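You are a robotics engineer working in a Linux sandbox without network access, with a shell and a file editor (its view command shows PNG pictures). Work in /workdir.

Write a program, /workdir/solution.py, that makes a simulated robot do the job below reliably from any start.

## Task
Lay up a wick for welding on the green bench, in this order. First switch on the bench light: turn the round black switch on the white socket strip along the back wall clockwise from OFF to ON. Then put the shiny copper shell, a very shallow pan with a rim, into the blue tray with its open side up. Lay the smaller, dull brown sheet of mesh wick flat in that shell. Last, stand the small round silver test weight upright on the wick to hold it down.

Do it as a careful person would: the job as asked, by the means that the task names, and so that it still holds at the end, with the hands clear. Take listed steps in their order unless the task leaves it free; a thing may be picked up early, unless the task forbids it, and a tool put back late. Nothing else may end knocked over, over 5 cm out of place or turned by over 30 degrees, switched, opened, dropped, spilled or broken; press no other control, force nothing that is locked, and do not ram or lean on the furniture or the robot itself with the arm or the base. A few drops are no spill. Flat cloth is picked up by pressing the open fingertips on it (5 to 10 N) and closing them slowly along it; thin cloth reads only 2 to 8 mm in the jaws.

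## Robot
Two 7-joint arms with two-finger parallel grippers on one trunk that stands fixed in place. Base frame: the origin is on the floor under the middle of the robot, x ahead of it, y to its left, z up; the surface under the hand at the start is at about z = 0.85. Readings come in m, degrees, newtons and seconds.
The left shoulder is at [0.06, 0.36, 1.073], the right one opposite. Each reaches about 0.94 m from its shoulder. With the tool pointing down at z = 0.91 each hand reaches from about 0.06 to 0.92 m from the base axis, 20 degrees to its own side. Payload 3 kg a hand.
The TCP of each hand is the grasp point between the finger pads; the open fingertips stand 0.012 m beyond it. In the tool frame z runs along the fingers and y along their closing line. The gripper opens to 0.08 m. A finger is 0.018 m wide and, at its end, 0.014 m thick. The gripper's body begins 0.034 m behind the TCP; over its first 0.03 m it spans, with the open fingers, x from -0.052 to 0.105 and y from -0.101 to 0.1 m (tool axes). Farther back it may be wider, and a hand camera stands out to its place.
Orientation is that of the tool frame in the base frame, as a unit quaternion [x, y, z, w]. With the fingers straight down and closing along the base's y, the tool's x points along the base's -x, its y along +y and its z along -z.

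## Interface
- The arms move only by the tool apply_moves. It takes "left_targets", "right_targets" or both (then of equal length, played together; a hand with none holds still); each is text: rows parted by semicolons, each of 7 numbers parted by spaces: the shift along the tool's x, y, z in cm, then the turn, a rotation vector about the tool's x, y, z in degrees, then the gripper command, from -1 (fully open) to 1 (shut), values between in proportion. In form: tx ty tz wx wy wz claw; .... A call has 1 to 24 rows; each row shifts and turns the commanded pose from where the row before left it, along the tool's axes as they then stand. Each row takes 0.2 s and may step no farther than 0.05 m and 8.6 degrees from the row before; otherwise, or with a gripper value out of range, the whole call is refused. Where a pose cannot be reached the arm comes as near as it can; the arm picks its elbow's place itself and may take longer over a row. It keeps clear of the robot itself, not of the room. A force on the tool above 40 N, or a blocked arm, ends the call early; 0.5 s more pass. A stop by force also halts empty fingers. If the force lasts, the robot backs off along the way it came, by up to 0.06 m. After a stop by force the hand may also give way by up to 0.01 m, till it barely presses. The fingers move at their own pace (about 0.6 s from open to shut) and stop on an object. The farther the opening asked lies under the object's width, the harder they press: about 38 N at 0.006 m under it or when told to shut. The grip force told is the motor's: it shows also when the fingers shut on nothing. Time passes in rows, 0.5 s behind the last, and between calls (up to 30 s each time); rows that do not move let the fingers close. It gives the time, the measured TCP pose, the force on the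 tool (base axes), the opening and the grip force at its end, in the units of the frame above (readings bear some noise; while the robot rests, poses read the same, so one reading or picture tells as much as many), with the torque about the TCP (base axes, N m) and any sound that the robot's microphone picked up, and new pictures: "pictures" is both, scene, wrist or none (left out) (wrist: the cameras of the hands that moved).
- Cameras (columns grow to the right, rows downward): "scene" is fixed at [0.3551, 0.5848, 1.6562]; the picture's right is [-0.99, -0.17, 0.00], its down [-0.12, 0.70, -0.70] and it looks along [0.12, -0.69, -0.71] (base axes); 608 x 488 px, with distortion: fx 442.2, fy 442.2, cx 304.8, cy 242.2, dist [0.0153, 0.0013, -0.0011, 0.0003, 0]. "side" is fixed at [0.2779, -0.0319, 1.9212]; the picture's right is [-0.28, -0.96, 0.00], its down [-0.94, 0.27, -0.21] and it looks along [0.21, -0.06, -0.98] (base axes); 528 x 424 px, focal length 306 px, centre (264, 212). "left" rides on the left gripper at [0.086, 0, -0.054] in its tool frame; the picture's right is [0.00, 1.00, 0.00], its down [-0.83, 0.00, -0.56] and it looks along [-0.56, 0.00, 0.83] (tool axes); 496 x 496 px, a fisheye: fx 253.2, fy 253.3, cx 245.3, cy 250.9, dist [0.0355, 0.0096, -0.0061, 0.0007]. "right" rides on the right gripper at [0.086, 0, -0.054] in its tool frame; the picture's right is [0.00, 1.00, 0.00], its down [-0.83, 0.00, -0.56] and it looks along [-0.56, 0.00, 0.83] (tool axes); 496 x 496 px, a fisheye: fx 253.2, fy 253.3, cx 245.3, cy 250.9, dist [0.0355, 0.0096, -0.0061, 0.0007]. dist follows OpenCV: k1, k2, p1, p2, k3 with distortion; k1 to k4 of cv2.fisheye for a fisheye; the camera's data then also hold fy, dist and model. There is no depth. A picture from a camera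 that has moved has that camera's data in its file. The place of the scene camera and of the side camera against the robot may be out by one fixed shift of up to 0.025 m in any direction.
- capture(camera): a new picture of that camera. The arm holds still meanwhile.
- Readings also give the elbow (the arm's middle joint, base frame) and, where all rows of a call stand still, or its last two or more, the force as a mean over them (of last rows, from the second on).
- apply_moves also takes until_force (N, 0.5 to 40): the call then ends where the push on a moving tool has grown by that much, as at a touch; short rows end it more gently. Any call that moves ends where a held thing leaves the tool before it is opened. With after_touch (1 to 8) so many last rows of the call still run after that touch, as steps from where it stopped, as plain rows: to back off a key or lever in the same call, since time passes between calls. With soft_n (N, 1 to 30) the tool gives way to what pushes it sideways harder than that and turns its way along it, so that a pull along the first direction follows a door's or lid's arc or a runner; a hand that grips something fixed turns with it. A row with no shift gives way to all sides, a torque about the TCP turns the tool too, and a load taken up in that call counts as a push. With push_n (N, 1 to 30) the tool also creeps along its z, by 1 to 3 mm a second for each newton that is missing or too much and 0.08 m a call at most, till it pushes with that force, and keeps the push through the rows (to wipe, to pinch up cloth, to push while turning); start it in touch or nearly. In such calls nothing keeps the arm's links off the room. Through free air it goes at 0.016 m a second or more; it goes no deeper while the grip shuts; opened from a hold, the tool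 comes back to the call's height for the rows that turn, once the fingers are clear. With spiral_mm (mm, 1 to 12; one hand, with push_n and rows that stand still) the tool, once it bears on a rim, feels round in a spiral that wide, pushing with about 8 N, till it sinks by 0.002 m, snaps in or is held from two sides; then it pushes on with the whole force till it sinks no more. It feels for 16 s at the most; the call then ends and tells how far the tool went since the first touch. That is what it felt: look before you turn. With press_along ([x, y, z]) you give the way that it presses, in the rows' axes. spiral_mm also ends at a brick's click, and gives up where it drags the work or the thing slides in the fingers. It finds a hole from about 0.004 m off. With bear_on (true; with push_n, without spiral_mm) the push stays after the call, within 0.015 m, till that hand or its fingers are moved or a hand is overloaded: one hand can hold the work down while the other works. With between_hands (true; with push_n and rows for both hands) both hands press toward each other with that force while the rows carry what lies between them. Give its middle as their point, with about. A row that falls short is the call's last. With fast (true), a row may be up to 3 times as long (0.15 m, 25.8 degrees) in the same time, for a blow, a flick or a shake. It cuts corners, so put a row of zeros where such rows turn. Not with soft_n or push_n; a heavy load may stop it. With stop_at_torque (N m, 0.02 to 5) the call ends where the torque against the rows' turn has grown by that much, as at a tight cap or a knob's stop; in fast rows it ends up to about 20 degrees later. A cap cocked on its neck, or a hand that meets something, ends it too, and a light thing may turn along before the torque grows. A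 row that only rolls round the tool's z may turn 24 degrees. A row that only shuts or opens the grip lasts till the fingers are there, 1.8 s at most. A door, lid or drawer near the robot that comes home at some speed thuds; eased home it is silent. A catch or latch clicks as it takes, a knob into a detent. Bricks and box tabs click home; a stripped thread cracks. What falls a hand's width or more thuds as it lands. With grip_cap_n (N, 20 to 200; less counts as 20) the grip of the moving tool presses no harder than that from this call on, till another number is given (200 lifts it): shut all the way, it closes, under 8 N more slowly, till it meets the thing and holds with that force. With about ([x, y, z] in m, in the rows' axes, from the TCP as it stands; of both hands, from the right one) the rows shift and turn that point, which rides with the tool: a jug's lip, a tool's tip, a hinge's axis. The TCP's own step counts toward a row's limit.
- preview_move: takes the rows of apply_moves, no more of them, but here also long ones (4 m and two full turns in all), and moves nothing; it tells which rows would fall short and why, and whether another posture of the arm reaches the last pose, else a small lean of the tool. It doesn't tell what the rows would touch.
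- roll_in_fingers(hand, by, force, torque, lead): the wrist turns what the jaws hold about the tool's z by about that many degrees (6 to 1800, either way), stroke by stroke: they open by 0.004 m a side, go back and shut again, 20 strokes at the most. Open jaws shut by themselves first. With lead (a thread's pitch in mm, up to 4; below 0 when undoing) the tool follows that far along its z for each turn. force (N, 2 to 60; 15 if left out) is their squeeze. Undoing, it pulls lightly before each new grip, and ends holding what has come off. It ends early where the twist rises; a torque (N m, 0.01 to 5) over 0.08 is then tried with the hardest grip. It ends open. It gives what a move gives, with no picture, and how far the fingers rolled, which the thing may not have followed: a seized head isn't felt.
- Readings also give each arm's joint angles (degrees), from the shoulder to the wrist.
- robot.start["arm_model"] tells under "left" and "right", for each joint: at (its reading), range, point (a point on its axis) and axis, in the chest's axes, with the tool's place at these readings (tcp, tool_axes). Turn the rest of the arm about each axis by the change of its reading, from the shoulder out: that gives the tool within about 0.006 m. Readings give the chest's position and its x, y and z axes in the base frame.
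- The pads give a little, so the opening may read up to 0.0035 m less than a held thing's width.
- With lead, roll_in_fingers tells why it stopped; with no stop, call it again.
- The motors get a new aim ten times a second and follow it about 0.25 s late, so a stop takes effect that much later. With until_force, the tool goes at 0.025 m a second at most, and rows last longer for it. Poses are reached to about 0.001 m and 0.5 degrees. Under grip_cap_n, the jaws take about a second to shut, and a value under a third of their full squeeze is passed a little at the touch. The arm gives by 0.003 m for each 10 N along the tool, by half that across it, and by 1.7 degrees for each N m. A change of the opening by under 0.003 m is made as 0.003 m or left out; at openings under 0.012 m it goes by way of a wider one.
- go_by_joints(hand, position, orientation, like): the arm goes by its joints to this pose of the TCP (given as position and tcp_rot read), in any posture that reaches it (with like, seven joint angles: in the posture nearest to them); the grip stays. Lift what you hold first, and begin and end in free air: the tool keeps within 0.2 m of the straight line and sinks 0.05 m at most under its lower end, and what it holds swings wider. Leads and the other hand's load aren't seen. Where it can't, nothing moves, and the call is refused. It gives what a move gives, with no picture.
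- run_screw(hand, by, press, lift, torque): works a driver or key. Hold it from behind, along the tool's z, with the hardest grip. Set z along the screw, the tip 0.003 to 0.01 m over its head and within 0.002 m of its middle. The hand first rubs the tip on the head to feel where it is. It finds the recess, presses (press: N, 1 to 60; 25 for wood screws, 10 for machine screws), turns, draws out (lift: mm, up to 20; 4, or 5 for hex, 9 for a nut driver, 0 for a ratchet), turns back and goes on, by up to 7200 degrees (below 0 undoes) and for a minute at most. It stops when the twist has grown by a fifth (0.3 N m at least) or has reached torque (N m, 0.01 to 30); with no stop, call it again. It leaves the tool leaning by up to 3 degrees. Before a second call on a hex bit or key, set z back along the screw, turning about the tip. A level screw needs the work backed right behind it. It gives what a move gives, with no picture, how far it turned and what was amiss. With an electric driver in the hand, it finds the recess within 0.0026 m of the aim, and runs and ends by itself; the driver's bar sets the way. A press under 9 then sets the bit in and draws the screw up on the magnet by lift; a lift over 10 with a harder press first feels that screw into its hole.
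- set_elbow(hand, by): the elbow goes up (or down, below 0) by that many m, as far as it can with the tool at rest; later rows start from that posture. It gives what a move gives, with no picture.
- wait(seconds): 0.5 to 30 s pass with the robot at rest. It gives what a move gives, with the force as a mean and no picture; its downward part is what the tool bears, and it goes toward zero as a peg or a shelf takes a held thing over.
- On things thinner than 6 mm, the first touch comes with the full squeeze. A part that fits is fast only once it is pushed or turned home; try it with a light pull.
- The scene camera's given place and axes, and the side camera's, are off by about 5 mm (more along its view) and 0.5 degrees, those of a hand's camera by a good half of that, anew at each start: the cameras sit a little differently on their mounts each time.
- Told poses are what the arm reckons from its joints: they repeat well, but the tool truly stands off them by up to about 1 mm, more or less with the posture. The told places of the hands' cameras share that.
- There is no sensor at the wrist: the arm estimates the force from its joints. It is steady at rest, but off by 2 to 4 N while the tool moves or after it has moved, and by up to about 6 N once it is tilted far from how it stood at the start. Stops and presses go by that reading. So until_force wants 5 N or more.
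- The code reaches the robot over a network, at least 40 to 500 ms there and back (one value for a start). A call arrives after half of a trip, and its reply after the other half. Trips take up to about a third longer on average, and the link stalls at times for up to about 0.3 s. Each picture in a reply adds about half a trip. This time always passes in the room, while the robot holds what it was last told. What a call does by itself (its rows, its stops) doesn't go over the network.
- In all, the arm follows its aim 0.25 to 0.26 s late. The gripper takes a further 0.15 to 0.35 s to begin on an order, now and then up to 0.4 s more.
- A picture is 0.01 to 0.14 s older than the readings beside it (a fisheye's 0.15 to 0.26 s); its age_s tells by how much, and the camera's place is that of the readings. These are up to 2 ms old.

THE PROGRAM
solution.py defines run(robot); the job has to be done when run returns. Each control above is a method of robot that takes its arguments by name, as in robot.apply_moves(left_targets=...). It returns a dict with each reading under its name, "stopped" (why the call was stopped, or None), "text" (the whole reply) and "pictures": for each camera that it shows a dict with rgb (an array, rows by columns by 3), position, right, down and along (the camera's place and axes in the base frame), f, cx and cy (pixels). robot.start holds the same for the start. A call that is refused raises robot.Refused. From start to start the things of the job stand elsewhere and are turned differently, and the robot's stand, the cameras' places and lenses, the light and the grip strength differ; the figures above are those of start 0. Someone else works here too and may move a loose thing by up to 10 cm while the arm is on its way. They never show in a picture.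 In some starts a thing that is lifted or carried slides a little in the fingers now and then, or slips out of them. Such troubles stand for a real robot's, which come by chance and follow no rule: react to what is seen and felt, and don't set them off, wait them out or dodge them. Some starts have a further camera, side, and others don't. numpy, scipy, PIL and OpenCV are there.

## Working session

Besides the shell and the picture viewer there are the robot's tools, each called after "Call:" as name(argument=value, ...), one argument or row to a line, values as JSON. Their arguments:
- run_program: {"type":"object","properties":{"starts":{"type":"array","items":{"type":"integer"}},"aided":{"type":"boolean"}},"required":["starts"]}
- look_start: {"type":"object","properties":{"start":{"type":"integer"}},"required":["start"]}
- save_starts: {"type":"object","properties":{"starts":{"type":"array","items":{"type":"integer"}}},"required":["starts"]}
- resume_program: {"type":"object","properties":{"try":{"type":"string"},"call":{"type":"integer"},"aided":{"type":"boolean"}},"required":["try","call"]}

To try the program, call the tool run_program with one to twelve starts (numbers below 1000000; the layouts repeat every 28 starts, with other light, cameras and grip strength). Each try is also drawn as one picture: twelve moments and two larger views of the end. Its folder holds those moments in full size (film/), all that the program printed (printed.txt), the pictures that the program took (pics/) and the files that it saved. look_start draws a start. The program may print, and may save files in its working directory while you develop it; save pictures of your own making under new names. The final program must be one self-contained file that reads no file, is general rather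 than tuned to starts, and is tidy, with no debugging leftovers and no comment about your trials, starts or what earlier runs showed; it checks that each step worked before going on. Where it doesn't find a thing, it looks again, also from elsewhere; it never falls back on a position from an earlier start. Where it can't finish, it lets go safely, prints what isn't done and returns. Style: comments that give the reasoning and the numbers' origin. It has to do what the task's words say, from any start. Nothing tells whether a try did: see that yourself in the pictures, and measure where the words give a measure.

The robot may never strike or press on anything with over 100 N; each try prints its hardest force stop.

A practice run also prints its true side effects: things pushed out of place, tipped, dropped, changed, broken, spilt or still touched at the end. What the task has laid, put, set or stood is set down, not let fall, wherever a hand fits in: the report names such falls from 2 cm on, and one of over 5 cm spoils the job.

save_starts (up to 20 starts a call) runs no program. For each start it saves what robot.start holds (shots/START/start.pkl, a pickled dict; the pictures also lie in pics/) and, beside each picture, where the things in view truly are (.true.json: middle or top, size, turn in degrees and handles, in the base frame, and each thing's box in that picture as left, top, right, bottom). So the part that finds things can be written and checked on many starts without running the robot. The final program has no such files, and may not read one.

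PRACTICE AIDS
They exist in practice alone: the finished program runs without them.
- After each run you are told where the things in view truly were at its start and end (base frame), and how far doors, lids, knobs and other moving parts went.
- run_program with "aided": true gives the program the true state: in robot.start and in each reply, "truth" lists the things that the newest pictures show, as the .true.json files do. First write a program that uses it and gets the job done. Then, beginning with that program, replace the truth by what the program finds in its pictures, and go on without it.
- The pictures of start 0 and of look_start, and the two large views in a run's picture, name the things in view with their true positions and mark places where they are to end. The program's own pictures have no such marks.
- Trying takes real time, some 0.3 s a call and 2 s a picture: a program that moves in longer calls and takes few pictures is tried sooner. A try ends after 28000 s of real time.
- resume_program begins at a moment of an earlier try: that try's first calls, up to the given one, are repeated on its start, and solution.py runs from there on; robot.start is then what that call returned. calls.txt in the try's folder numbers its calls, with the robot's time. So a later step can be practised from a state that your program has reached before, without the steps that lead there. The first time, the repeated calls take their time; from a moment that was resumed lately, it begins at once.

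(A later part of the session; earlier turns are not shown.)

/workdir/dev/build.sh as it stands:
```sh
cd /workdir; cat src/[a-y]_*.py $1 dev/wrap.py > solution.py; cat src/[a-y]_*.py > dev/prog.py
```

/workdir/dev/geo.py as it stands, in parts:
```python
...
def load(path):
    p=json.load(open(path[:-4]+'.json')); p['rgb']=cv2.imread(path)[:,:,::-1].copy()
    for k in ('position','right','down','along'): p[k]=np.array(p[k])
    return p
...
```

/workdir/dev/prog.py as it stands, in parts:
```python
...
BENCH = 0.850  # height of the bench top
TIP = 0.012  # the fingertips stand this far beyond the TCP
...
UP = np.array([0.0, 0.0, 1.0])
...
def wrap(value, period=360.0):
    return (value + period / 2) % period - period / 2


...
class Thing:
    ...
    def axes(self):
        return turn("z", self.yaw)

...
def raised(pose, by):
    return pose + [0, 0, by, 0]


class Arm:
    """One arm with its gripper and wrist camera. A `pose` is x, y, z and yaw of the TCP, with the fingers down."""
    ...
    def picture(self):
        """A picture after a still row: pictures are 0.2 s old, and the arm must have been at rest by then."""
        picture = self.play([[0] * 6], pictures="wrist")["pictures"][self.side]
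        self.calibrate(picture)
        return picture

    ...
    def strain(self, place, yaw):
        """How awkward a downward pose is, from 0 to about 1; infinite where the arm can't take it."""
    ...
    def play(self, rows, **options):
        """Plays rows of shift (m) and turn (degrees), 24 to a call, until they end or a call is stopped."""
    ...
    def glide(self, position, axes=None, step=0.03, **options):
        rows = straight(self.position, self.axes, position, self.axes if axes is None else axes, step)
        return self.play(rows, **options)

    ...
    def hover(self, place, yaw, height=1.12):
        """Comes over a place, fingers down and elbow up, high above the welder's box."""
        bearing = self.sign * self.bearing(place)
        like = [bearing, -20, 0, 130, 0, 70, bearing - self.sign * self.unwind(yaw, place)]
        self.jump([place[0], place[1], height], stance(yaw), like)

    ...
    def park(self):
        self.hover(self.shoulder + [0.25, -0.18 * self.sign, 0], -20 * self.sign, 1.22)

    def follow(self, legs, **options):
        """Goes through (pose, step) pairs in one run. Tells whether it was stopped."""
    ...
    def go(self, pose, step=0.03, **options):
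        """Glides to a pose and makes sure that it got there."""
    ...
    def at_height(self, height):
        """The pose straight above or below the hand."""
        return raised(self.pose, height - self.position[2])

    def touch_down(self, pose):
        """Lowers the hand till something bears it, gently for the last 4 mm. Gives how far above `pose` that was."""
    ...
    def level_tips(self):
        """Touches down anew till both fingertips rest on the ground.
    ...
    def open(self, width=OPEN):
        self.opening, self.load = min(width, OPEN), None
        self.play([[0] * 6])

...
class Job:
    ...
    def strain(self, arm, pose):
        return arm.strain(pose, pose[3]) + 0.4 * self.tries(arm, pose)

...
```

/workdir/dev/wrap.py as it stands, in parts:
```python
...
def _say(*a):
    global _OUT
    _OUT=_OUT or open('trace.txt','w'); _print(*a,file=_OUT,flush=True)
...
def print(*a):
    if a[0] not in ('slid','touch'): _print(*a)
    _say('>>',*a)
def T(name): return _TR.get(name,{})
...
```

View /workdir/dev/m_16803.png

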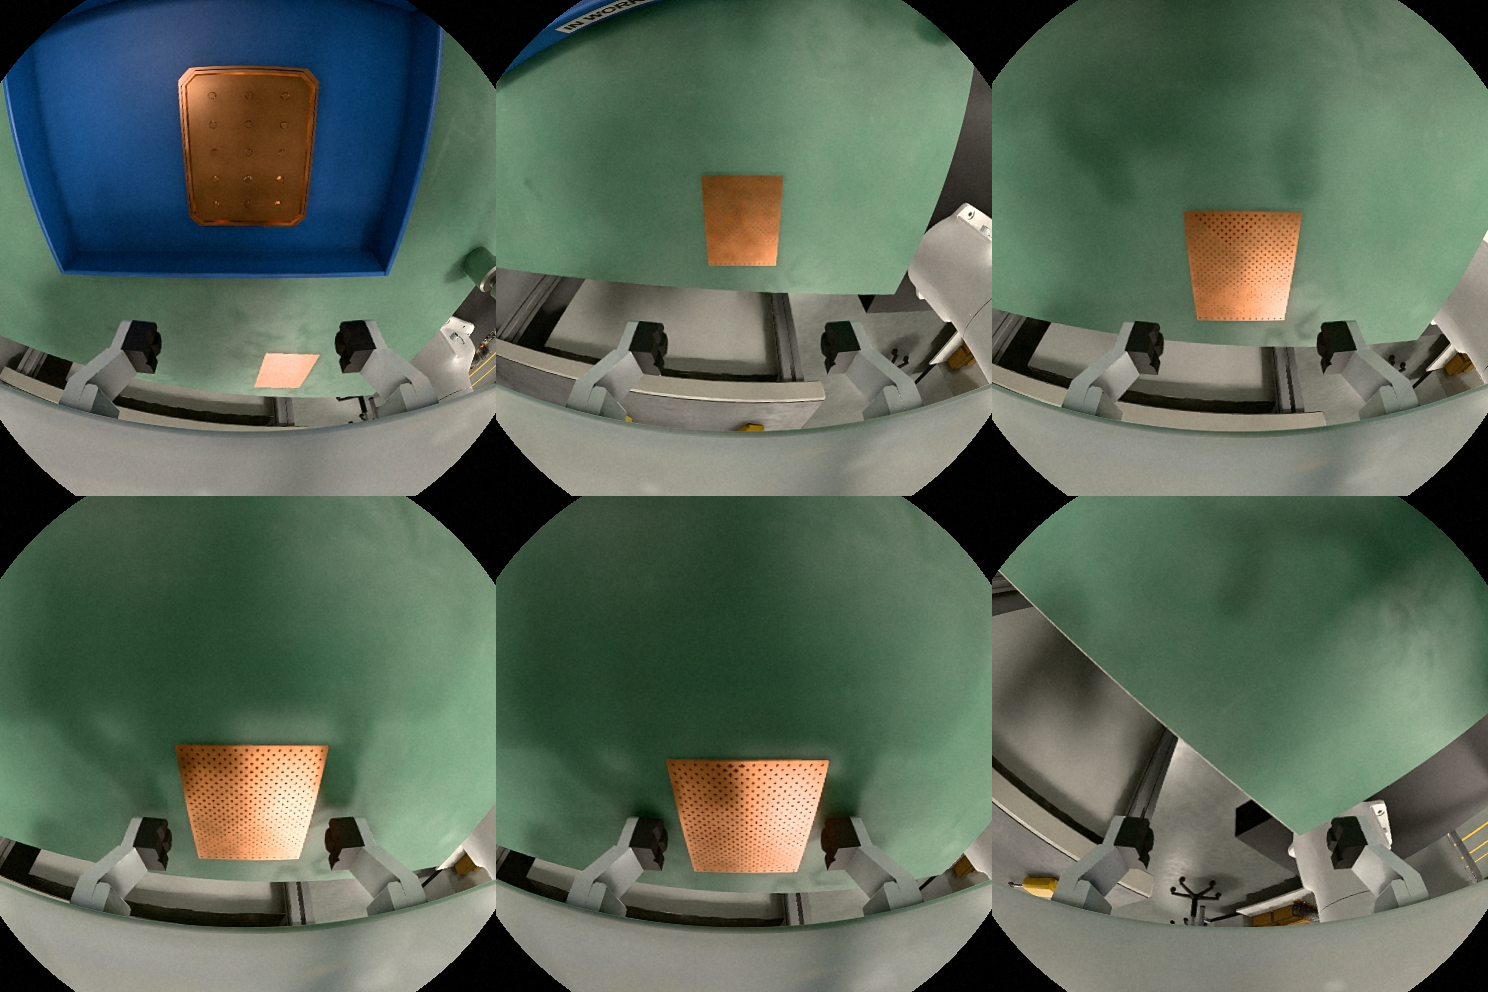

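```bash
cd /workdir && cat > dev/diag1.py <<'EOF'
import numpy as np
from scipy.spatial.transform import Rotation
def show(r,tag):
    a=Rotation.from_quat(r['right_tcp_rot']).as_matrix()
    w=[t for t in r.get('truth',[]) if 'mesh wick' in str(t.get('name'))]
    print(tag,np.round(r['right_position'],4),'slant y %.2f x %.2f'%(np.degrees(a[2,1]),np.degrees(a[2,0])),'F',r['right_ft_force'],'w',r['right_gripper_width'],r['right_gripper_force'],r.get('stopped'),[(t.get('centre'),t.get('tilt'),t.get('foot_top_z')) for t in w])
def run(robot):
    show(robot.start,'start')
    show(robot.capture(camera='right'),'cap')
EOF
cp dev/diag1.py solution.py; cat dev/wrap.py | head -50
```

```text
# ------------------------------------------------------------------ dev wrapper
import pickle as _pk, time as _time
np.set_printoptions(precision=4,suppress=True,linewidth=200)
_TR={}; _LOG=[]; _VERB=True
_OUT=None
def _say(*a):
    global _OUT
    _OUT=_OUT or open('trace.txt','w'); _print(*a,file=_OUT,flush=True)
import builtins; _print=builtins.print
def print(*a):
    if a[0] not in ('slid','touch'): _print(*a)
    _say('>>',*a)
def T(name): return _TR.get(name,{})
class _Proxy:
    def __init__(s,r):
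        s._r=r; s.Refused=r.Refused; s.start=s._note('start',{},r.start)
    def _note(s,n,kw,rep):
        for t in rep.get('truth',[]) or []:
            if 'centre' in t: _TR[t['name']]=t
        d={k:v for k,v in rep.items() if k not in('pictures','arm_model')}; d['pics']=list(rep.get('pictures') or {}); d['call']=n; d['kw']=kw; d['known']=dict(_TR); _LOG.append(d)
        if _VERB and n not in('capture','start','preview_move'):
            h=kw.get('hand') or ('left' if 'left_targets' in kw else 'right')
            extra=[l[:90] for l in rep['text'].split('\n') if l and not l.startswith(('stops so far','pictures','left_','right_','chest','clock','left joints','right joints'))]
            _say(f"  [{len(_LOG)-1}] {rep['clock']:.0f} {n[:5]} {h[0]} {np.array(rep[h+'_position'])} F{np.round(rep[h+'_ft_force']).astype(int)} w{rep[h+'_gripper_width']:.4f} q{np.round(rep[h+'_joint angles']).astype(int)}",*extra)
        return {k:v for k,v in rep.items() if k!='truth'}
    def __getattr__(s,n):
        f=getattr(s._r,n)
        return lambda **kw: s._note(n,kw,f(**kw))
_run=run
def run(robot):
    try: _run(_Proxy(robot))
    finally: _pk.dump(_LOG,open('log.pkl','wb'))
```

Call:
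resume_program(
  try="058_start16803",
  call=86,
  aided=true,
)

```text
start 16803: the program crashed; ended at 151 s after 1 calls; force stops 0; side effects: none; picture: runs/059_start16803/film.png
truly, at the start (base frame, m): wick bench light switch middle [0.929, 0.03, 1.05], turned to 0.0 degrees (shut 0.0, open 90.0); clean shell middle [0.272, -0.128, 0.852], turned -73.0 degrees; wick tray top [0.505, 0.053, 0.854], turned -169.0 degrees; mesh wick middle [0.398, 0.278, 0.851], turned -86.0 degrees; test weight middle [0.266, 0.095, 0.872], turned -140.0 degrees; spot welder power switch middle [0.548, -0.17, 0.91], turned to 0.0 degrees (shut 0.0, open 90.0); spot welder ram middle [0.635, -0.4, 1.049], slid to -0.0 (shut 0.0, open 0.04); spot welder lever middle [0.673, -0.451, 1.172], turned to -0.0 degrees (shut 0.0, open 75.0); wick tray middle [0.505, 0.053, 0.864], turned -169.0 degrees
truly, at the end (base frame, m): wick bench light switch middle [0.929, 0.03, 1.05], turned to 90.0 degrees (shut 0.0, open 90.0); clean shell middle [0.484, 0.061, 0.856], turned -79.0 degrees; wick tray top [0.505, 0.053, 0.854], turned -169.0 degrees; mesh wick middle [0.398, 0.278, 0.851], turned -86.0 degrees; test weight middle [0.266, 0.095, 0.872], turned -140.0 degrees; wick tray middle [0.505, 0.053, 0.864], turned -169.0 degrees; wick bench shells drawer middle [0.437, 0.074, 0.638], slid to 0.0 (shut 0.0, open 0.384); contact thermometer middle [0.375, 0.814, 0.862], turned 70.0 degrees
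truly, parts that move: wick bench light switch turns from 0 (shut) to 90 (open) degrees: 0 at the start, 0 to 90 on the way, 90 at the end; spot welder power switch turns from 0 (shut) to 90 (open) degrees: 0 at the start, 0 to 0 on the way, 0 at the end; spot welder ram slides from 0 (shut) to 40 (open) mm: -0 at the start, -0 to -0 on the way, -0 at the end; spot welder lever turns from 0 (shut) to 75 (open) degrees: -0 at the start, -0 to -0 on the way, -0 at the end; wick bench shells drawer slides from 0 (shut) to 384 (open) mm: 0 at the start, 0 to 0 on the way, 0 at the end
start [0.3995 0.2774 0.862 ] slant y 0.00 x 0.00 F [-0.7, -0.1, 1.6] w 0.07 0.1 None [([0.398, 0.278, 0.851], 0, [0.85, 0.851])]
Traceback (most recent call last):
  File "solution.py", line 9, in run
    show(robot.capture(camera='right'),'cap')
    ~~~~^^^^^^^^^^^^^^^^^^^^^^^^^^^^^^^^^^^^^
  File "solution.py", line 4, in show
    a=Rotation.from_quat(r['right_tcp_rot']).as_matrix()
                         ~^^^^^^^^^^^^^^^^^
KeyError: 'right_tcp_rot'
```

```bash
cd /workdir && grep -n "^WICK\|^SHELL\|^CARRY\|^STACK" src/*.py; cat > dev/diag1.py <<'EOF'
import numpy as np
from scipy.spatial.transform import Rotation
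def show(r,tag):
    a=Rotation.from_quat(r['right_tcp_rot']).as_matrix()
    w=[t for t in r.get('truth',[]) if 'mesh wick' in str(t.get('name'))]
    print(tag,np.round(r['right_position'],4),'slant y %.2f x %.2f'%(np.degrees(a[2,1]),np.degrees(a[2,0])),'F',r['right_ft_force'],'w',r['right_gripper_width'],r['right_gripper_force'],r.get('stopped'),[(t.get('centre'),t.get('tilt'),t.get('foot_top_z')) for t in w])
def claw(w): return 1-2*w/0.08
def run(robot):
    show(robot.start,'start')
    print([t for t in robot.start['truth'] if 'mesh wick' in t['name']][0])
    w=0.044
    show(robot.apply_moves(right_targets=f"0 0 0 0 0 0 {claw(w)}",grip_cap_n=20,pictures='wrist'),'shut')
    show(robot.apply_moves(right_targets=f"0 0 0 0 0 0 {claw(w)}",pictures='wrist'),'still')
    show(robot.apply_moves(right_targets=f"0 0 -1.5 0 0 0 {claw(w)}",pictures='wrist'),'lift')
EOF
cp dev/diag1.py solution.py
```

```text
src/d_things.py:47:SHELL = Thing("shell", "copper", 0.090, 0.070, 0.0035, brim=0.0013)
src/d_things.py:48:WICK = Thing("wick", "copper", 0.076, 0.056, 0.0013, brim=0.0013)
src/d_things.py:52:STACK = SHELL.height + WICK.height
src/d_things.py:55:SHELL_RIM = 0.003
src/g_bench.py:11:CARRY = BENCH + TRAY.height + 0.012  # a load's underside just clears the tray's rim, so that a slip is a short fall
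```

Call:
resume_program(
  try="058_start16803",
  call=86,
  aided=true,
)

```text
start 16803: the program ran to its end; ended at 155 s after 3 calls; force stops 0; side effects: none; picture: runs/060_start16803/film.png
truly, at the start (base frame, m): wick bench light switch middle [0.929, 0.03, 1.05], turned to 0.0 degrees (shut 0.0, open 90.0); clean shell middle [0.272, -0.128, 0.852], turned -73.0 degrees; wick tray top [0.505, 0.053, 0.854], turned -169.0 degrees; mesh wick middle [0.398, 0.278, 0.851], turned -86.0 degrees; test weight middle [0.266, 0.095, 0.872], turned -140.0 degrees; spot welder power switch middle [0.548, -0.17, 0.91], turned to 0.0 degrees (shut 0.0, open 90.0); spot welder ram middle [0.635, -0.4, 1.049], slid to -0.0 (shut 0.0, open 0.04); spot welder lever middle [0.673, -0.451, 1.172], turned to -0.0 degrees (shut 0.0, open 75.0); wick tray middle [0.505, 0.053, 0.864], turned -169.0 degrees
truly, at the end (base frame, m): wick bench light switch middle [0.929, 0.03, 1.05], turned to 90.0 degrees (shut 0.0, open 90.0); clean shell middle [0.484, 0.061, 0.856], turned -79.0 degrees; wick tray top [0.505, 0.053, 0.854], turned -169.0 degrees; mesh wick middle [0.399, 0.278, 0.851], turned -86.0 degrees; test weight middle [0.266, 0.095, 0.872], turned -140.0 degrees; wick tray middle [0.505, 0.053, 0.864], turned -169.0 degrees; wick bench shells drawer middle [0.437, 0.074, 0.638], slid to 0.0 (shut 0.0, open 0.384); contact thermometer middle [0.375, 0.814, 0.862], turned 70.0 degrees
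truly, parts that move: wick bench light switch turns from 0 (shut) to 90 (open) degrees: 0 at the start, 0 to 90 on the way, 90 at the end; spot welder power switch turns from 0 (shut) to 90 (open) degrees: 0 at the start, 0 to 0 on the way, 0 at the end; spot welder ram slides from 0 (shut) to 40 (open) mm: -0 at the start, -0 to -0 on the way, -0 at the end; spot welder lever turns from 0 (shut) to 75 (open) degrees: -0 at the start, -0 to -0 on the way, -0 at the end; wick bench shells drawer slides from 0 (shut) to 384 (open) mm: 0 at the start, 0 to 0 on the way, 0 at the end
start [0.3995 0.2774 0.862 ] slant y 0.00 x 0.00 F [-0.7, -0.1, 1.6] w 0.07 0.1 None [([0.398, 0.278, 0.851], 0, [0.85, 0.851])]
{'name': 'mesh wick', 'centre': [0.398, 0.278, 0.851], 'size': [0.076, 0.056, 0.001], 'yaw': -86.0, 'tilt': 0, 'foot_top_z': [0.85, 0.851]}
shut [0.3995 0.2774 0.8621] slant y 0.08 x -0.08 F [-0.8, -0.4, 1.4] w 0.055 17.0 None [([0.399, 0.278, 0.851], 0, [0.85, 0.851])]
still [0.3995 0.2774 0.8621] slant y 0.08 x -0.08 F [-0.8, -0.3, 1.4] w 0.055 17.6 None [([0.399, 0.278, 0.851], 0, [0.85, 0.851])]
lift [0.3993 0.2773 0.8762] slant y 0.08 x -0.08 F [-0.6, 0.7, -0.9] w 0.0455 0.2 stopped in row 1 (right hand): the held thing left the tool; the commanded pose is now the measured one [([0.399, 0.278, 0.851], 0, [0.85, 0.851])]
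```

```bash
cd /workdir && cat > solution.py <<'EOF'
import numpy as np
from scipy.spatial.transform import Rotation
def run(robot):
    r=robot.start
    a=Rotation.from_quat(r['right_tcp_rot']).as_matrix()
    print(r['clock'],np.round(r['right_position'],4),'slant y %.2f x %.2f'%(np.degrees(a[2,1]),np.degrees(a[2,0])),'F',r['right_ft_force'],'w',r['right_gripper_width'],r['right_gripper_force'],r.get('stopped'))
EOF
cp solution.py dev/diag2.py
```

```text
(no output)
```

Call:
resume_program(
  try="058_start16803",
  call=87,
  aided=true,
)

```text
start 16803: the program ran to its end; ended at 153 s after 0 calls; force stops 0; side effects: weld wick is still touched; picture: runs/061_start16803/film.png
truly, at the start (base frame, m): wick bench light switch middle [0.929, 0.03, 1.05], turned to 0.0 degrees (shut 0.0, open 90.0); clean shell middle [0.272, -0.128, 0.852], turned -73.0 degrees; wick tray top [0.505, 0.053, 0.854], turned -169.0 degrees; mesh wick middle [0.398, 0.278, 0.851], turned -86.0 degrees; test weight middle [0.266, 0.095, 0.872], turned -140.0 degrees; spot welder power switch middle [0.548, -0.17, 0.91], turned to 0.0 degrees (shut 0.0, open 90.0); spot welder ram middle [0.635, -0.4, 1.049], slid to -0.0 (shut 0.0, open 0.04); spot welder lever middle [0.673, -0.451, 1.172], turned to -0.0 degrees (shut 0.0, open 75.0); wick tray middle [0.505, 0.053, 0.864], turned -169.0 degrees
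truly, at the end (base frame, m): wick bench light switch middle [0.929, 0.03, 1.05], turned to 90.0 degrees (shut 0.0, open 90.0); clean shell middle [0.484, 0.061, 0.856], turned -79.0 degrees; wick tray top [0.505, 0.053, 0.854], turned -169.0 degrees; mesh wick middle [0.399, 0.278, 0.851], turned -86.0 degrees; test weight middle [0.266, 0.095, 0.872], turned -140.0 degrees; wick tray middle [0.505, 0.053, 0.864], turned -169.0 degrees; wick bench shells drawer middle [0.437, 0.074, 0.638], slid to 0.0 (shut 0.0, open 0.384); contact thermometer middle [0.375, 0.814, 0.862], turned 70.0 degrees
truly, parts that move: wick bench light switch turns from 0 (shut) to 90 (open) degrees: 0 at the start, 0 to 90 on the way, 90 at the end; spot welder power switch turns from 0 (shut) to 90 (open) degrees: 0 at the start, 0 to 0 on the way, 0 at the end; spot welder ram slides from 0 (shut) to 40 (open) mm: -0 at the start, -0 to -0 on the way, -0 at the end; spot welder lever turns from 0 (shut) to 75 (open) degrees: -0 at the start, -0 to -0 on the way, -0 at the end; wick bench shells drawer slides from 0 (shut) to 384 (open) mm: 0 at the start, 0 to 0 on the way, 0 at the end
153.3 [0.3995 0.2774 0.8621] slant y 0.08 x -0.08 F [-0.7, -0.3, 1.4] w 0.055 17.6 None
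```

Call:
resume_program(
  try="058_start16803",
  call=88,
  aided=true,
)

```text
start 16803: the program ran to its end; ended at 154 s after 0 calls; force stops 0; side effects: none; picture: runs/062_start16803/film.png
truly, at the start (base frame, m): wick bench light switch middle [0.929, 0.03, 1.05], turned to 0.0 degrees (shut 0.0, open 90.0); clean shell middle [0.272, -0.128, 0.852], turned -73.0 degrees; wick tray top [0.505, 0.053, 0.854], turned -169.0 degrees; mesh wick middle [0.398, 0.278, 0.851], turned -86.0 degrees; test weight middle [0.266, 0.095, 0.872], turned -140.0 degrees; spot welder power switch middle [0.548, -0.17, 0.91], turned to 0.0 degrees (shut 0.0, open 90.0); spot welder ram middle [0.635, -0.4, 1.049], slid to -0.0 (shut 0.0, open 0.04); spot welder lever middle [0.673, -0.451, 1.172], turned to -0.0 degrees (shut 0.0, open 75.0); wick tray middle [0.505, 0.053, 0.864], turned -169.0 degrees
truly, at the end (base frame, m): wick bench light switch middle [0.929, 0.03, 1.05], turned to 90.0 degrees (shut 0.0, open 90.0); clean shell middle [0.484, 0.061, 0.856], turned -79.0 degrees; wick tray top [0.505, 0.053, 0.854], turned -169.0 degrees; mesh wick middle [0.399, 0.278, 0.847], turned -86.0 degrees; test weight middle [0.266, 0.095, 0.872], turned -140.0 degrees; wick tray middle [0.505, 0.053, 0.864], turned -169.0 degrees; wick bench shells drawer middle [0.437, 0.074, 0.638], slid to 0.0 (shut 0.0, open 0.384); contact thermometer middle [0.375, 0.814, 0.862], turned 70.0 degrees
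truly, parts that move: wick bench light switch turns from 0 (shut) to 90 (open) degrees: 0 at the start, 0 to 90 on the way, 90 at the end; spot welder power switch turns from 0 (shut) to 90 (open) degrees: 0 at the start, 0 to 0 on the way, 0 at the end; spot welder ram slides from 0 (shut) to 40 (open) mm: -0 at the start, -0 to -0 on the way, -0 at the end; spot welder lever turns from 0 (shut) to 75 (open) degrees: -0 at the start, -0 to -0 on the way, -0 at the end; wick bench shells drawer slides from 0 (shut) to 384 (open) mm: 0 at the start, 0 to 0 on the way, 0 at the end
154.2 [0.3989 0.2773 0.8855] slant y 0.08 x -0.08 F [0.8, 0.2, -1.8] w 0.0437 0.0 stopped in row 2 (right hand): the held thing left the tool; the commanded pose is now the measured one
```

```bash
cd /workdir && cat > dev/diag1.py <<'EOF'
import numpy as np
from scipy.spatial.transform import Rotation
def show(r,tag):
    a=Rotation.from_quat(r['right_tcp_rot']).as_matrix()
    w=[t for t in r.get('truth',[]) if 'mesh wick' in str(t.get('name'))]
    print(tag,np.round(r['right_position'][2],4),'sl %.2f %.2f'%(np.degrees(a[2,1]),np.degrees(a[2,0])),'F',r['right_ft_force'][2],'w',r['right_gripper_width'],r['right_gripper_force'],str(r.get('stopped'))[:20],[(t.get('centre')[2],t.get('tilt')) for t in w])
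def claw(w): return 1-2*w/0.08
def run(robot):
    w=0.044
    show(robot.apply_moves(right_targets=f"0 0 0 0 0 0 {claw(w)}",grip_cap_n=20,pictures='wrist'),'shut')
    for d in (0.1,0.1,0.1,0.2,0.3,0.5,1,1):
        r=robot.apply_moves(right_targets=f"0 0 {-d} 0 0 0 {claw(w)}",pictures='wrist'); show(r,'lift')
        if r['stopped']: break
EOF
cp dev/diag1.py solution.py
```

```text
(no output)
```

Call:
resume_program(
  try="058_start16803",
  call=86,
  aided=true,
)

```text
start 16803: the program ran to its end; ended at 154 s after 2 calls; force stops 0; side effects: none; picture: runs/063_start16803/film.png
truly, at the start (base frame, m): wick bench light switch middle [0.929, 0.03, 1.05], turned to 0.0 degrees (shut 0.0, open 90.0); clean shell middle [0.272, -0.128, 0.852], turned -73.0 degrees; wick tray top [0.505, 0.053, 0.854], turned -169.0 degrees; mesh wick middle [0.398, 0.278, 0.851], turned -86.0 degrees; test weight middle [0.266, 0.095, 0.872], turned -140.0 degrees; spot welder power switch middle [0.548, -0.17, 0.91], turned to 0.0 degrees (shut 0.0, open 90.0); spot welder ram middle [0.635, -0.4, 1.049], slid to -0.0 (shut 0.0, open 0.04); spot welder lever middle [0.673, -0.451, 1.172], turned to -0.0 degrees (shut 0.0, open 75.0); wick tray middle [0.505, 0.053, 0.864], turned -169.0 degrees
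truly, at the end (base frame, m): wick bench light switch middle [0.929, 0.03, 1.05], turned to 90.0 degrees (shut 0.0, open 90.0); clean shell middle [0.484, 0.061, 0.856], turned -79.0 degrees; wick tray top [0.505, 0.053, 0.854], turned -169.0 degrees; mesh wick middle [0.397, 0.278, 0.851], turned -86.0 degrees; test weight middle [0.266, 0.095, 0.872], turned -140.0 degrees; wick tray middle [0.505, 0.053, 0.864], turned -169.0 degrees; wick bench shells drawer middle [0.437, 0.074, 0.638], slid to 0.0 (shut 0.0, open 0.384); contact thermometer middle [0.375, 0.814, 0.862], turned 70.0 degrees
truly, parts that move: wick bench light switch turns from 0 (shut) to 90 (open) degrees: 0 at the start, 0 to 90 on the way, 90 at the end; spot welder power switch turns from 0 (shut) to 90 (open) degrees: 0 at the start, 0 to 0 on the way, 0 at the end; spot welder ram slides from 0 (shut) to 40 (open) mm: -0 at the start, -0 to -0 on the way, -0 at the end; spot welder lever turns from 0 (shut) to 75 (open) degrees: -0 at the start, -0 to -0 on the way, -0 at the end; wick bench shells drawer slides from 0 (shut) to 384 (open) mm: 0 at the start, 0 to 0 on the way, 0 at the end
shut 0.8621 sl 0.08 -0.08 F 1.4 w 0.055 17.0 None [(0.851, 0)]
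lift 0.8636 sl -0.08 -0.08 F 0.7 w 0.0437 0.1 stopped in row 1 (ri [(0.851, 0)]
```

```bash
cd /workdir && ls dev | tr '\n' ' ' | cut -c1-2500; echo; ls src; grep -l "level_tips\|grip_cap" dev/*.py | tr '\n' ' '; echo; grep -h "With the wick" runs/*/printed.txt | sort | uniq -c | sort -rn | head -8; ls -d runs/* | wc -l
```

```text
__pycache__ a.txt b.txt build.sh coll.py coll2.py diag1.py diag2.py ds.pkl ds.py e1.py e2.py e3.py e4.py e5.py e6.py ed1.py ed10.py ed2.py ed3.py ed4.py ed5.py ed6.py ed7.py ed8.py ed9.py geo.py grips.npy grips.py held.py held2.py lay.pkl lib0.py log.py m.png m1.png m_16803.png m_left.png m_right.png m_scene.png m_side.png mkds.py mont.py moved.py mp.py off.py prog.py prog_old.py stops.py sub.py summ.py t1.py t10.py t11.py t12.py t13.py t14.py t15.py t16.py t17.py t18.py t19.py t2.py t20.py t21.py t22.py t23.py t23b.py t24.py t25.py t26.py t27.py t28.py t29.py t3.py t30.py t31.py t32.py t4.py t40.py t41.py t42.py t43.py t44.py t45.py t46.py t47.py t48.py t49.py t5.py t50.py t51.py t52.py t53.py t54.py t55.py t56.py t6.py t60.py t61.py t62.py t63.py t64.pkl t64.py t7.py t70.py t71.py t72.py t73.py t74.py t75.py t76.py t77.py t78.py t79.py t8.py t80.py t81.py t82.py t83.py t84.py t85.py t86.py t9.py t90.py t91.py t92.py t93.py tr.py tr.sh up.pkl why.sh wrap.py x_askew.py x_drop.py x_grip.py x_grip2.py x_grip3.py x_grip4.py x_home.py x_lean.py x_lean2.py x_slide.py x_tip.py x_topple.py x_turn.py 

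a_head.py
b_view.py
c_knob.py
d_things.py
e_arm.py
f_switch.py
g_bench.py
h_job.py
z_collect.py
z_dbg.py
dev/diag1.py dev/e2.py dev/e3.py dev/e4.py dev/e5.py dev/e6.py dev/ed1.py dev/grips.py dev/held2.py dev/prog.py dev/prog_old.py dev/t29.py dev/t30.py dev/t31.py dev/t32.py dev/t86.py dev/x_grip.py dev/x_grip2.py dev/x_grip3.py dev/x_grip4.py 
    113 With the wick: the wick slipped out of the fingers
     48 With the wick: dropped
     36 With the wick: the wick isn't where it was seen
     34 With the wick: the wick isn't under the fingertips
     30 With the wick: the jaws didn't close on the wick
      6 With the wick: not found: wick
      4 With the wick: the wick isn't between the fingers
      4 With the wick: the shell isn't where it was seen
258
```

```bash
cd /workdir && for f in x_grip x_grip2 x_grip3 x_grip4; do echo "== $f"; cat dev/$f.py | cut -c1-260; done; echo; cat dev/grips.py | cut -c1-220
```

```text
== x_grip
def run(robot):
    from numpy import array
    r=robot.apply_moves(left_targets="0 0 0 0 0 0 1",grip_cap_n=200); print(r['clock'],r['left_gripper_width'],r['left_gripper_force'])
    for k in range(12):
        rows=["0 0 -1 0 0 0 1"]*4 if k==0 else [f"0 {1.5*(-1)**k} 0 0 0 0 1"]*5
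        r=robot.apply_moves(left_targets="; ".join(rows),pictures='wrist')
        t=[t for t in r['truth'] if t['name']=='clean shell']
        print(r['clock'],r['left_gripper_width'],r['left_gripper_force'],r['stopped'],[((array(x['centre'])-r['left_position']).round(4),x['tilt']) for x in t])
        if r['stopped']: break
== x_grip2

def run(robot):
    import random
    arms=[Arm(robot,'left'),Arm(robot,'right')]
    for a in arms: a.hover([0.38,-a.sign*0.2],0); a.picture()
    t=T('mesh wick'); p=np.array(t['centre']); p[2]=BENCH+TIP
    _,arm,yaw=min(((a.strain(p,y),a,y) for a in arms for y in (t['yaw'],t['yaw']+180)),key=lambda w:w[0])
    arms[arm is arms[0]].park(); arm.hover(p,yaw); arm.opening=0.07
    res={}
    def steps(ws,**kw):
        lines=[f"0 0 0 0 0 0 {1-2*w/OPEN:.4f}" for w in ws]
        arm.opening=ws[-1]
        return arm.read(robot.apply_moves(**{arm.side+'_targets':'; '.join(lines)},**kw))
    for n in range(42):
        arm.opening=0.07
        arm.go(np.append(p+[0,0,0.012],yaw))
        if n%3==0:
            arm.picture(); t=T('mesh wick'); p[:2]=t['centre'][:2]; yaw+=wrap(t['yaw']-yaw,180)
        pose=np.append(p+np.append(np.random.randn(2)*0.0007,0),yaw+np.random.randn()*0.7)
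        arm.touch_down(pose); z0=arm.position[2]
        m='ABCDEFG'[n%7]
        if m in 'BF': arm.glide(arm.position-0.0015*UP)
        if m=='D': arm.glide(arm.position-0.0007*UP)
        slow=[0.067,0.064,0.061,0.058,0.055,0.052]
        if m=='A': r=steps([0.044],grip_cap_n=20)
        if m in 'BCD': r=steps(slow,grip_cap_n=20)
        if m=='E': r=steps(slow,grip_cap_n=20,push_n=5)
        if m=='F': r=steps([0.067,0.064,0.061,0.0575,0.0545],grip_cap_n=200)
        if m=='G': r=steps([0.054],grip_cap_n=200)
        w=arm.width; f=r[arm.side+'_gripper_force']; z1=arm.position[2]
        arm.glide(arm.position+0.006*UP,step=0.003)
        res.setdefault(m,[]).append(f"{w*1000:.1f}/{arm.width*1000:.1f}/{f:.0f}/{(z1-z0)*1000:.1f}"+('STOP' if r['stopped'] else ''))
        arm.glide(arm.position-0.005*UP,step=0.003); arm.open(0.07)
    for m in res: _say('RES',m,*res[m])
== x_grip3

def run(robot):
    global _VERB
    _VERB=False
    arms=[Arm(robot,'left'),Arm(robot,'right')]
    for a in arms: a.hover([0.38,-a.sign*0.2],0); a.picture()
    t=T('mesh wick'); p=np.array(t['centre']); p[2]=BENCH+TIP
    _,arm,yaw=min(((a.strain(p,y),a,y) for a in arms for y in (t['yaw'],t['yaw']+180)),key=lambda w:w[0])
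    arms[arm is arms[0]].park(); arm.hover(p,yaw); arm.opening=0.07; yaw=arm.yaw
    arm.go(np.append(p+[0,0,0.04],yaw)); arm.picture()
    rng=np.random.default_rng(1)
    def steps(ws,**kw):
        lines=[f"0 0 0 0 0 0 {1-2*w/OPEN:.4f}" for w in ws]
        arm.opening=ws[-1]
        return arm.read(robot.apply_moves(**{arm.side+'_targets':'; '.join(lines)},**kw))
    M='AKLMNO'
    for n in range(132):
        m=M[n%6]
        arm.opening={'M':0.061,'N':0.08}.get(m,0.07)
        t=T('mesh wick'); p[:2]=t['centre'][:2]; yaw+=wrap(t['yaw']-yaw,180)
        if t['centre'][2]<0.85: _say('SUNK',n); break
        pose=np.append(p,yaw)
        arm.follow([(arm.at_height(0.872),0.03),(pose+[*rng.normal(size=2)*0.004,0.025,rng.normal()*4],0.03),(raised(pose,0.008),0.02)])
        if np.linalg.norm(np.array(T('mesh wick')['centre'][:2])-p[:2])>0.003: continue
        arm.touch_down(pose)
        if m=='L': r=arm.play([[0,0,-0.0003,0,0,0]])
        elif m=='O': r=steps([0.0585],grip_cap_n=20)
        else: r=arm.play([[0]*6])
        s0=bool(r['stopped']); z0=arm.position[2]; tilt=np.degrees(arm.axes[2,:2]); fz=r[arm.side+'_ft_force'][2]
        r=steps([{'K':0,'O':0.053}.get(m,0.044)],grip_cap_n=20)
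        ok=0.0535<arm.width<0.057 and r[arm.side+'_gripper_force']>2
        _say('RES',m,int(ok),int(bool(r['stopped']) or s0),f"{z0*1000-862:.1f} {tilt[1]:.2f} {tilt[0]:.2f} {fz} {arm.width*1000:.1f} {arm.position[2]*1000-862:.1f}")
        if not ok: arm.opening=arm.width; arm.glide(arm.position+0.006*UP)
        arm.open(0.07)
== x_grip4

def run(robot):
    global _VERB
    _VERB=False
    arms=[Arm(robot,'left'),Arm(robot,'right')]
    for a in arms: a.hover([0.38,-a.sign*0.2],0); a.picture()
    t=T('mesh wick'); p=np.array(t['centre']); p[2]=BENCH+TIP
    _,arm,yaw=min(((a.strain(p,y),a,y) for a in arms for y in (t['yaw'],t['yaw']+180)),key=lambda w:w[0])
    arms[arm is arms[0]].park(); arm.hover(p,yaw); arm.opening=0.07; yaw=arm.yaw
    arm.go(np.append(p+[0,0,0.04],yaw)); arm.picture()
    rng=np.random.default_rng(1)
    def steps(ws,**kw):
        lines=[f"0 0 0 0 0 0 {1-2*w/OPEN:.4f}" for w in ws]
        arm.opening=ws[-1]
        return arm.read(robot.apply_moves(**{arm.side+'_targets':'; '.join(lines)},**kw))
    M=[0.0554,0.0550,0.0546,0.0542]
    p0=p.copy()
    for n in range(88):
        m=M[n%4]
        arm.opening=0.07
        t=T('mesh wick'); p[:2]=t['centre'][:2]; yaw+=wrap(t['yaw']-yaw,180)
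        if t['centre'][2]<0.85: _say('SUNK',n); break
        pose=np.append(p,yaw)
        arm.follow([(arm.at_height(0.872),0.03),(pose+[*rng.normal(size=2)*0.004,0.025,rng.normal()*4],0.03),(raised(pose,0.008),0.02)])
        if np.linalg.norm(np.array(T('mesh wick')['centre'][:2])-p[:2])>0.003: continue
        arm.touch_down(pose+[*rng.normal(size=2)*0.0007,0,rng.normal()*0.7])
        r=arm.play([[0]*6])
        s0=bool(r['stopped']); z0=arm.position[2]; tilt=np.degrees(arm.axes[2,:2]); fz=r[arm.side+'_ft_force'][2]
        r=steps([m],grip_cap_n=20)
        w1,g1,z1=arm.width,r[arm.side+'_gripper_force'],arm.position[2]
        r2=arm.glide(arm.position+0.010*UP,step=0.005)
        ok=T('mesh wick')['centre'][2]>0.856
        _say('RES',m,int(ok),int(bool(r['stopped']) or s0),f"{z0*1000-862:.1f} {tilt[1]:.2f} {tilt[0]:.2f} {fz} {w1*1000:.1f} {z1*1000-862:.1f} {g1} {arm.width*1000:.1f} {r2[arm.side+'_gripper_force']}")
        if ok: arm.touch_down(np.append(p0,yaw))
        arm.open(0.07)

import pickle,glob,sys,numpy as np
from scipy.spatial.transform import Rotation as R
tot=[0,0]
for r in sorted(sum((glob.glob(a) for a in sys.argv[1:]),[])):
    L=pickle.load(open(r+'/log.pkl','rb')); out=[]
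    for i,e in enumerate(L):
        if e['kw'].get('grip_cap_n')==20:
            s='left' if 'left_targets' in e['kw'] else 'right'
            c=float(e['kw'][s+'_targets'].split()[-1]); w=(1-c)*0.04
            if abs(w-0.044)>0.001: continue
            p=L[i-1]; a=np.degrees(R.from_quat(p[s+'_tcp_rot']).as_matrix()[2,:2])
            ok=abs(e[s+'_gripper_width']-0.0551)<0.001 and e[s+'_gripper_force']>5
            n=0
            while not L[i-1-n]['pics']: n+=1
            tot[ok]+=1
            out.append(f"{'ok' if ok else 'BAD'}{'S' if e['stopped'] else ''}[{i}] t{a[1]:.2f} p{a[0]:.2f} z{p[s+'_position'][2]*1000-862:.1f} F{p[s+'_ft_force'][2]} n{n//3}")
    print(r[5:],' | '.join(out))
print('bad, ok',tot)
```

```bash
cd /workdir && cat > dev/t94.py <<'EOF'
import pickle,glob,sys,numpy as np
from scipy.spatial.transform import Rotation as R
rows=[]
for r in sorted(glob.glob('runs/*')):
    try: L=pickle.load(open(r+'/log.pkl','rb'))
    except Exception: continue
    if len(L)>420: continue
    for i,e in enumerate(L[:-2]):
        if e['kw'].get('grip_cap_n')==20:
            s='left' if 'left_targets' in e['kw'] else 'right'
            c=float(e['kw'][s+'_targets'].split()[-1]); w=(1-c)*0.04
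            if abs(w-0.044)>0.001: continue
            p=L[i-1]; n=L[i+1]
            if s+'_tcp_rot' not in p or s+'_tcp_rot' not in n: continue
            a=np.degrees(R.from_quat(p[s+'_tcp_rot']).as_matrix()[2,:2]); b=np.degrees(R.from_quat(e[s+'_tcp_rot']).as_matrix()[2,:2])
            ok=abs(e[s+'_gripper_width']-0.0551)<0.001 and e[s+'_gripper_force']>5
            off=ok and bool(n['stopped']) and ('row 1 ' in n['stopped'] or 'row 2 ' in n['stopped'])
            sh=np.array([0.06,0.36 if s=='left' else -0.36]); reach=np.linalg.norm(np.array(p[s+'_position'][:2])-sh)
            rows.append((int(r[5:8]),ok,off,a[1],b[1],p[s+'_position'][2]*1000-862,(e[s+'_position'][2]-p[s+'_position'][2])*1000,p[s+'_ft_force'][2],e[s+'_gripper_width']*1000,reach))
A=np.array(rows,float); A=A[A[:,5]<2]
np.set_printoptions(precision=2,suppress=True,linewidth=200)
for lo in (0,35):
    B=A[A[:,0]>=lo]; print('runs>=',lo,len(B),'closed badly',(B[:,1]==0).sum(),'lift-off slip',B[:,2].sum())
print('run ok off slant0 slant1 z dz F w reach')
print(A[(A[:,2]==1)])
print(A[(A[:,1]==0)&(A[:,0]>=35)])
G=A[(A[:,1]==1)&(A[:,2]==0)]; print(np.percentile(G[:,3:],[2,10,50,90,98],axis=0))
EOF
python3 dev/t94.py
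```

```text
runs>= 0 257 closed badly 35 lift-off slip 13.0
runs>= 35 104 closed badly 11 lift-off slip 11.0
run ok off slant0 slant1 z dz F w reach
[[15.    1.    1.    0.    0.11  0.5  -0.1   2.2  55.    0.34]
 [29.    1.    1.   -0.08 -0.08  0.2   0.1  -0.2  55.1   0.45]
 [37.    1.    1.   -0.02 -0.02  0.6   0.1   1.   55.1   0.59]
 [39.    1.    1.   -0.07 -0.27 -0.2   0.1   0.3  55.    0.52]
 [39.    1.    1.    0.09  0.09 -0.1   0.    0.4  55.    0.53]
 [43.    1.    1.    0.04  0.    0.1   0.    1.3  55.1   0.66]
 [56.    1.    1.    0.05  0.04  0.6   0.1   1.9  55.    0.45]
 [57.    1.    1.    0.06  0.06  0.2   0.1   1.7  55.2   0.66]
 [57.    1.    1.    0.06  0.06  0.3   0.1   0.2  55.2   0.67]
 [57.    1.    1.    0.01 -0.12  0.3   0.1  -0.6  55.1   0.51]
 [57.    1.    1.    0.    0.    0.4   0.2   0.4  55.1   0.42]
 [57.    1.    1.    0.    0.    0.5   0.2  -0.2  55.1   0.42]
 [57.    1.    1.    0.06  0.06  0.3   0.   -0.6  55.    0.4 ]]
[[35.    0.    0.   -0.04  0.04 -0.1   1.5   0.1  45.6   0.65]
 [35.    0.    0.    0.05 -0.2   0.5   1.3   1.   43.8   0.4 ]
 [35.    0.    0.    0.    0.2   0.5   1.4   0.4  43.8   0.4 ]
 [36.    0.    0.   -0.34 -0.23 -0.1   1.3   1.9  43.8   0.56]
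 [37.    0.    0.   -0.06 -0.15  0.    1.6   0.3  45.9   0.39]
 [37.    0.    0.   -0.05  0.    0.3   1.1   1.1  46.3   0.4 ]
 [39.    0.    0.   -0.04  0.11 -0.1   1.3   1.8  44.    0.52]
 [45.    0.    0.    0.07 -0.16  0.1   1.2   0.8  44.2   0.52]
 [45.    0.    0.    0.01  0.01  0.    0.    0.3  43.9   0.38]
 [57.    0.    0.    0.01  0.35  0.5   1.2  -0.4  45.9   0.43]
 [57.    0.    0.    0.    0.15  0.1   1.3   0.9  43.7   0.66]]
[[-0.12 -0.17 -0.28 -0.1  -1.67 54.9   0.33]
 [-0.07 -0.08  0.    0.   -0.9  55.    0.39]
 [ 0.    0.    0.3   0.    0.6  55.1   0.5 ]
 [ 0.06  0.09  0.6   0.1   1.9  55.2   0.65]
 [ 0.11  0.16  0.88  0.1   3.58 55.2   0.67]]
```

```bash
cd /workdir && grep -c "^RES" runs/*/trace.txt 2>/dev/null | grep -v ":0" | tr '\n' ' '; echo; grep -l SUNK runs/*/trace.txt; for p in $(grep -l "^RES" runs/*/trace.txt | cut -c6-8 | sort -u); do echo "run $p"; cat runs/${p}_*/trace.txt | grep "^RES" | awk 'NF>7 && ($3==0||$3==1){n[$2]++; ok[$2]+=$3; st[$2]+=$4} END{for(m in n) printf "%s %d/%d stop%d; ", m, ok[m], n[m], st[m]; print ""}'; done
```

```text
runs/016_start1/trace.txt:7 runs/016_start13/trace.txt:7 runs/016_start16/trace.txt:7 runs/016_start4/trace.txt:7 runs/016_start6/trace.txt:7 runs/016_start9/trace.txt:7 runs/017_start14/trace.txt:8 runs/017_start15/trace.txt:8 runs/017_start16/trace.txt:8 runs/017_start17/trace.txt:8 runs/017_start18/trace.txt:8 runs/017_start19/trace.txt:8 runs/017_start20/trace.txt:8 runs/018_start13/trace.txt:132 runs/018_start15/trace.txt:94 runs/018_start18/trace.txt:131 runs/018_start20/trace.txt:132 runs/018_start4/trace.txt:132 runs/019_start15/trace.txt:88 runs/019_start18/trace.txt:69 runs/019_start20/trace.txt:88 
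runs/018_start15/trace.txt
runs/018_start18/trace.txt
runs/019_start18/trace.txt
run 016

run 017

run 018
N 80/103 stop9; A 86/104 stop8; O 81/102 stop8; K 84/104 stop7; L 87/104 stop5; M 86/104 stop4; 
run 019
0.0542 50/61 stop7; 0.055 16/61 stop23; 0.0554 48/62 stop1; 0.0546 48/61 stop7; 
```

```bash
cd /workdir && cat > dev/x_grip5.py <<'EOF'

_st=stance; _PITCH=[90.0]
def stance(yaw,pitch=None,roll=0.0): return _st(yaw,_PITCH[0] if pitch is None else pitch,roll)
def run(robot):
    global _VERB
    _VERB=False
    arms=[Arm(robot,'left'),Arm(robot,'right')]
    for a in arms: a.hover([0.38,-a.sign*0.2],0); a.picture()
    t=T('mesh wick'); p=np.array(t['centre']); p[2]=BENCH+TIP
    _,arm,yaw=min(((a.strain(p,y),a,y) for a in arms for y in (t['yaw'],t['yaw']+180)),key=lambda w:w[0])
    arms[arm is arms[0]].park(); arm.hover(p,yaw); arm.opening=0.07; yaw=arm.yaw
    arm.go(np.append(p+[0,0,0.04],yaw)); arm.picture()
    rng=np.random.default_rng(1); p0=p.copy(); yaw0=yaw
    def row(w,dz=0,n=1,**kw):
        arm.opening=w
        return arm.play([[0,0,dz,0,0,0]]*n,**kw)
    M='APQRT'
    for n in range(70):
        m=M[n%5]; _PITCH[0]=100.0 if m=='T' else 90.0
        arm.opening=0.07
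        t=T('mesh wick'); p[:2]=t['centre'][:2]; yaw+=wrap(t['yaw']-yaw,180)
        if t['centre'][2]<0.85: _say('SUNK',n); break
        pose=np.append(p,yaw)
        if m=='T': pose=pose+np.append(0.011*_st(yaw)[:,0]*0+[0,0,0.0014],0)
        arm.follow([(arm.at_height(0.875),0.03),(pose+[*rng.normal(size=2)*0.004,0.025,rng.normal()*4],0.03),(raised(pose,0.008),0.02)])
        if np.linalg.norm(np.array(T('mesh wick')['centre'][:2])-p[:2])>0.003: continue
        left=arm.touch_down(pose+[*rng.normal(size=2)*0.0007,0,rng.normal()*0.7]); r=arm.play([[0]*6])
        if m!='P': arm.level_tips()
        stop=False
        if m in 'PQ':
            stop|=bool(row(0.0575,grip_cap_n=20)['stopped'])
            r=row(0.0575,0.0015 if m=='P' else 0.003); stop|=bool(r['stopped'])
        z0=arm.position[2]; tilt=np.degrees(arm.axes[2,:2]); fz=r[arm.side+'_ft_force'][2]
        r=row(0.044,grip_cap_n=20); stop|=bool(r['stopped'])
        w1,z1=arm.width,arm.position[2]; closed=w1>0.054
        if not closed: arm.opening=arm.width
        if m=='R' and closed: stop|=bool(row(0.044,0.002)['stopped'])
        arm.glide(arm.position+0.02*UP,step=0.015)
        t=T('mesh wick'); ok=t['centre'][2]>0.86
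        _say('RES',m,int(ok),int(stop),int(closed),f"{z0*1000-862:.1f} {tilt[1]:.2f} {tilt[0]:.2f} {fz} {w1*1000:.1f} {z1*1000-862:.1f} {t['tilt']}")
        if ok: arm.touch_down(np.append(p0+[*rng.normal(size=2)*0.004,0.0014*(m=='T')],yaw0+rng.normal()*6))
        arm.open(0.07)
EOF
sh dev/build.sh dev/x_grip5.py; python3 -m py_compile solution.py
```

```text
(no output)
```

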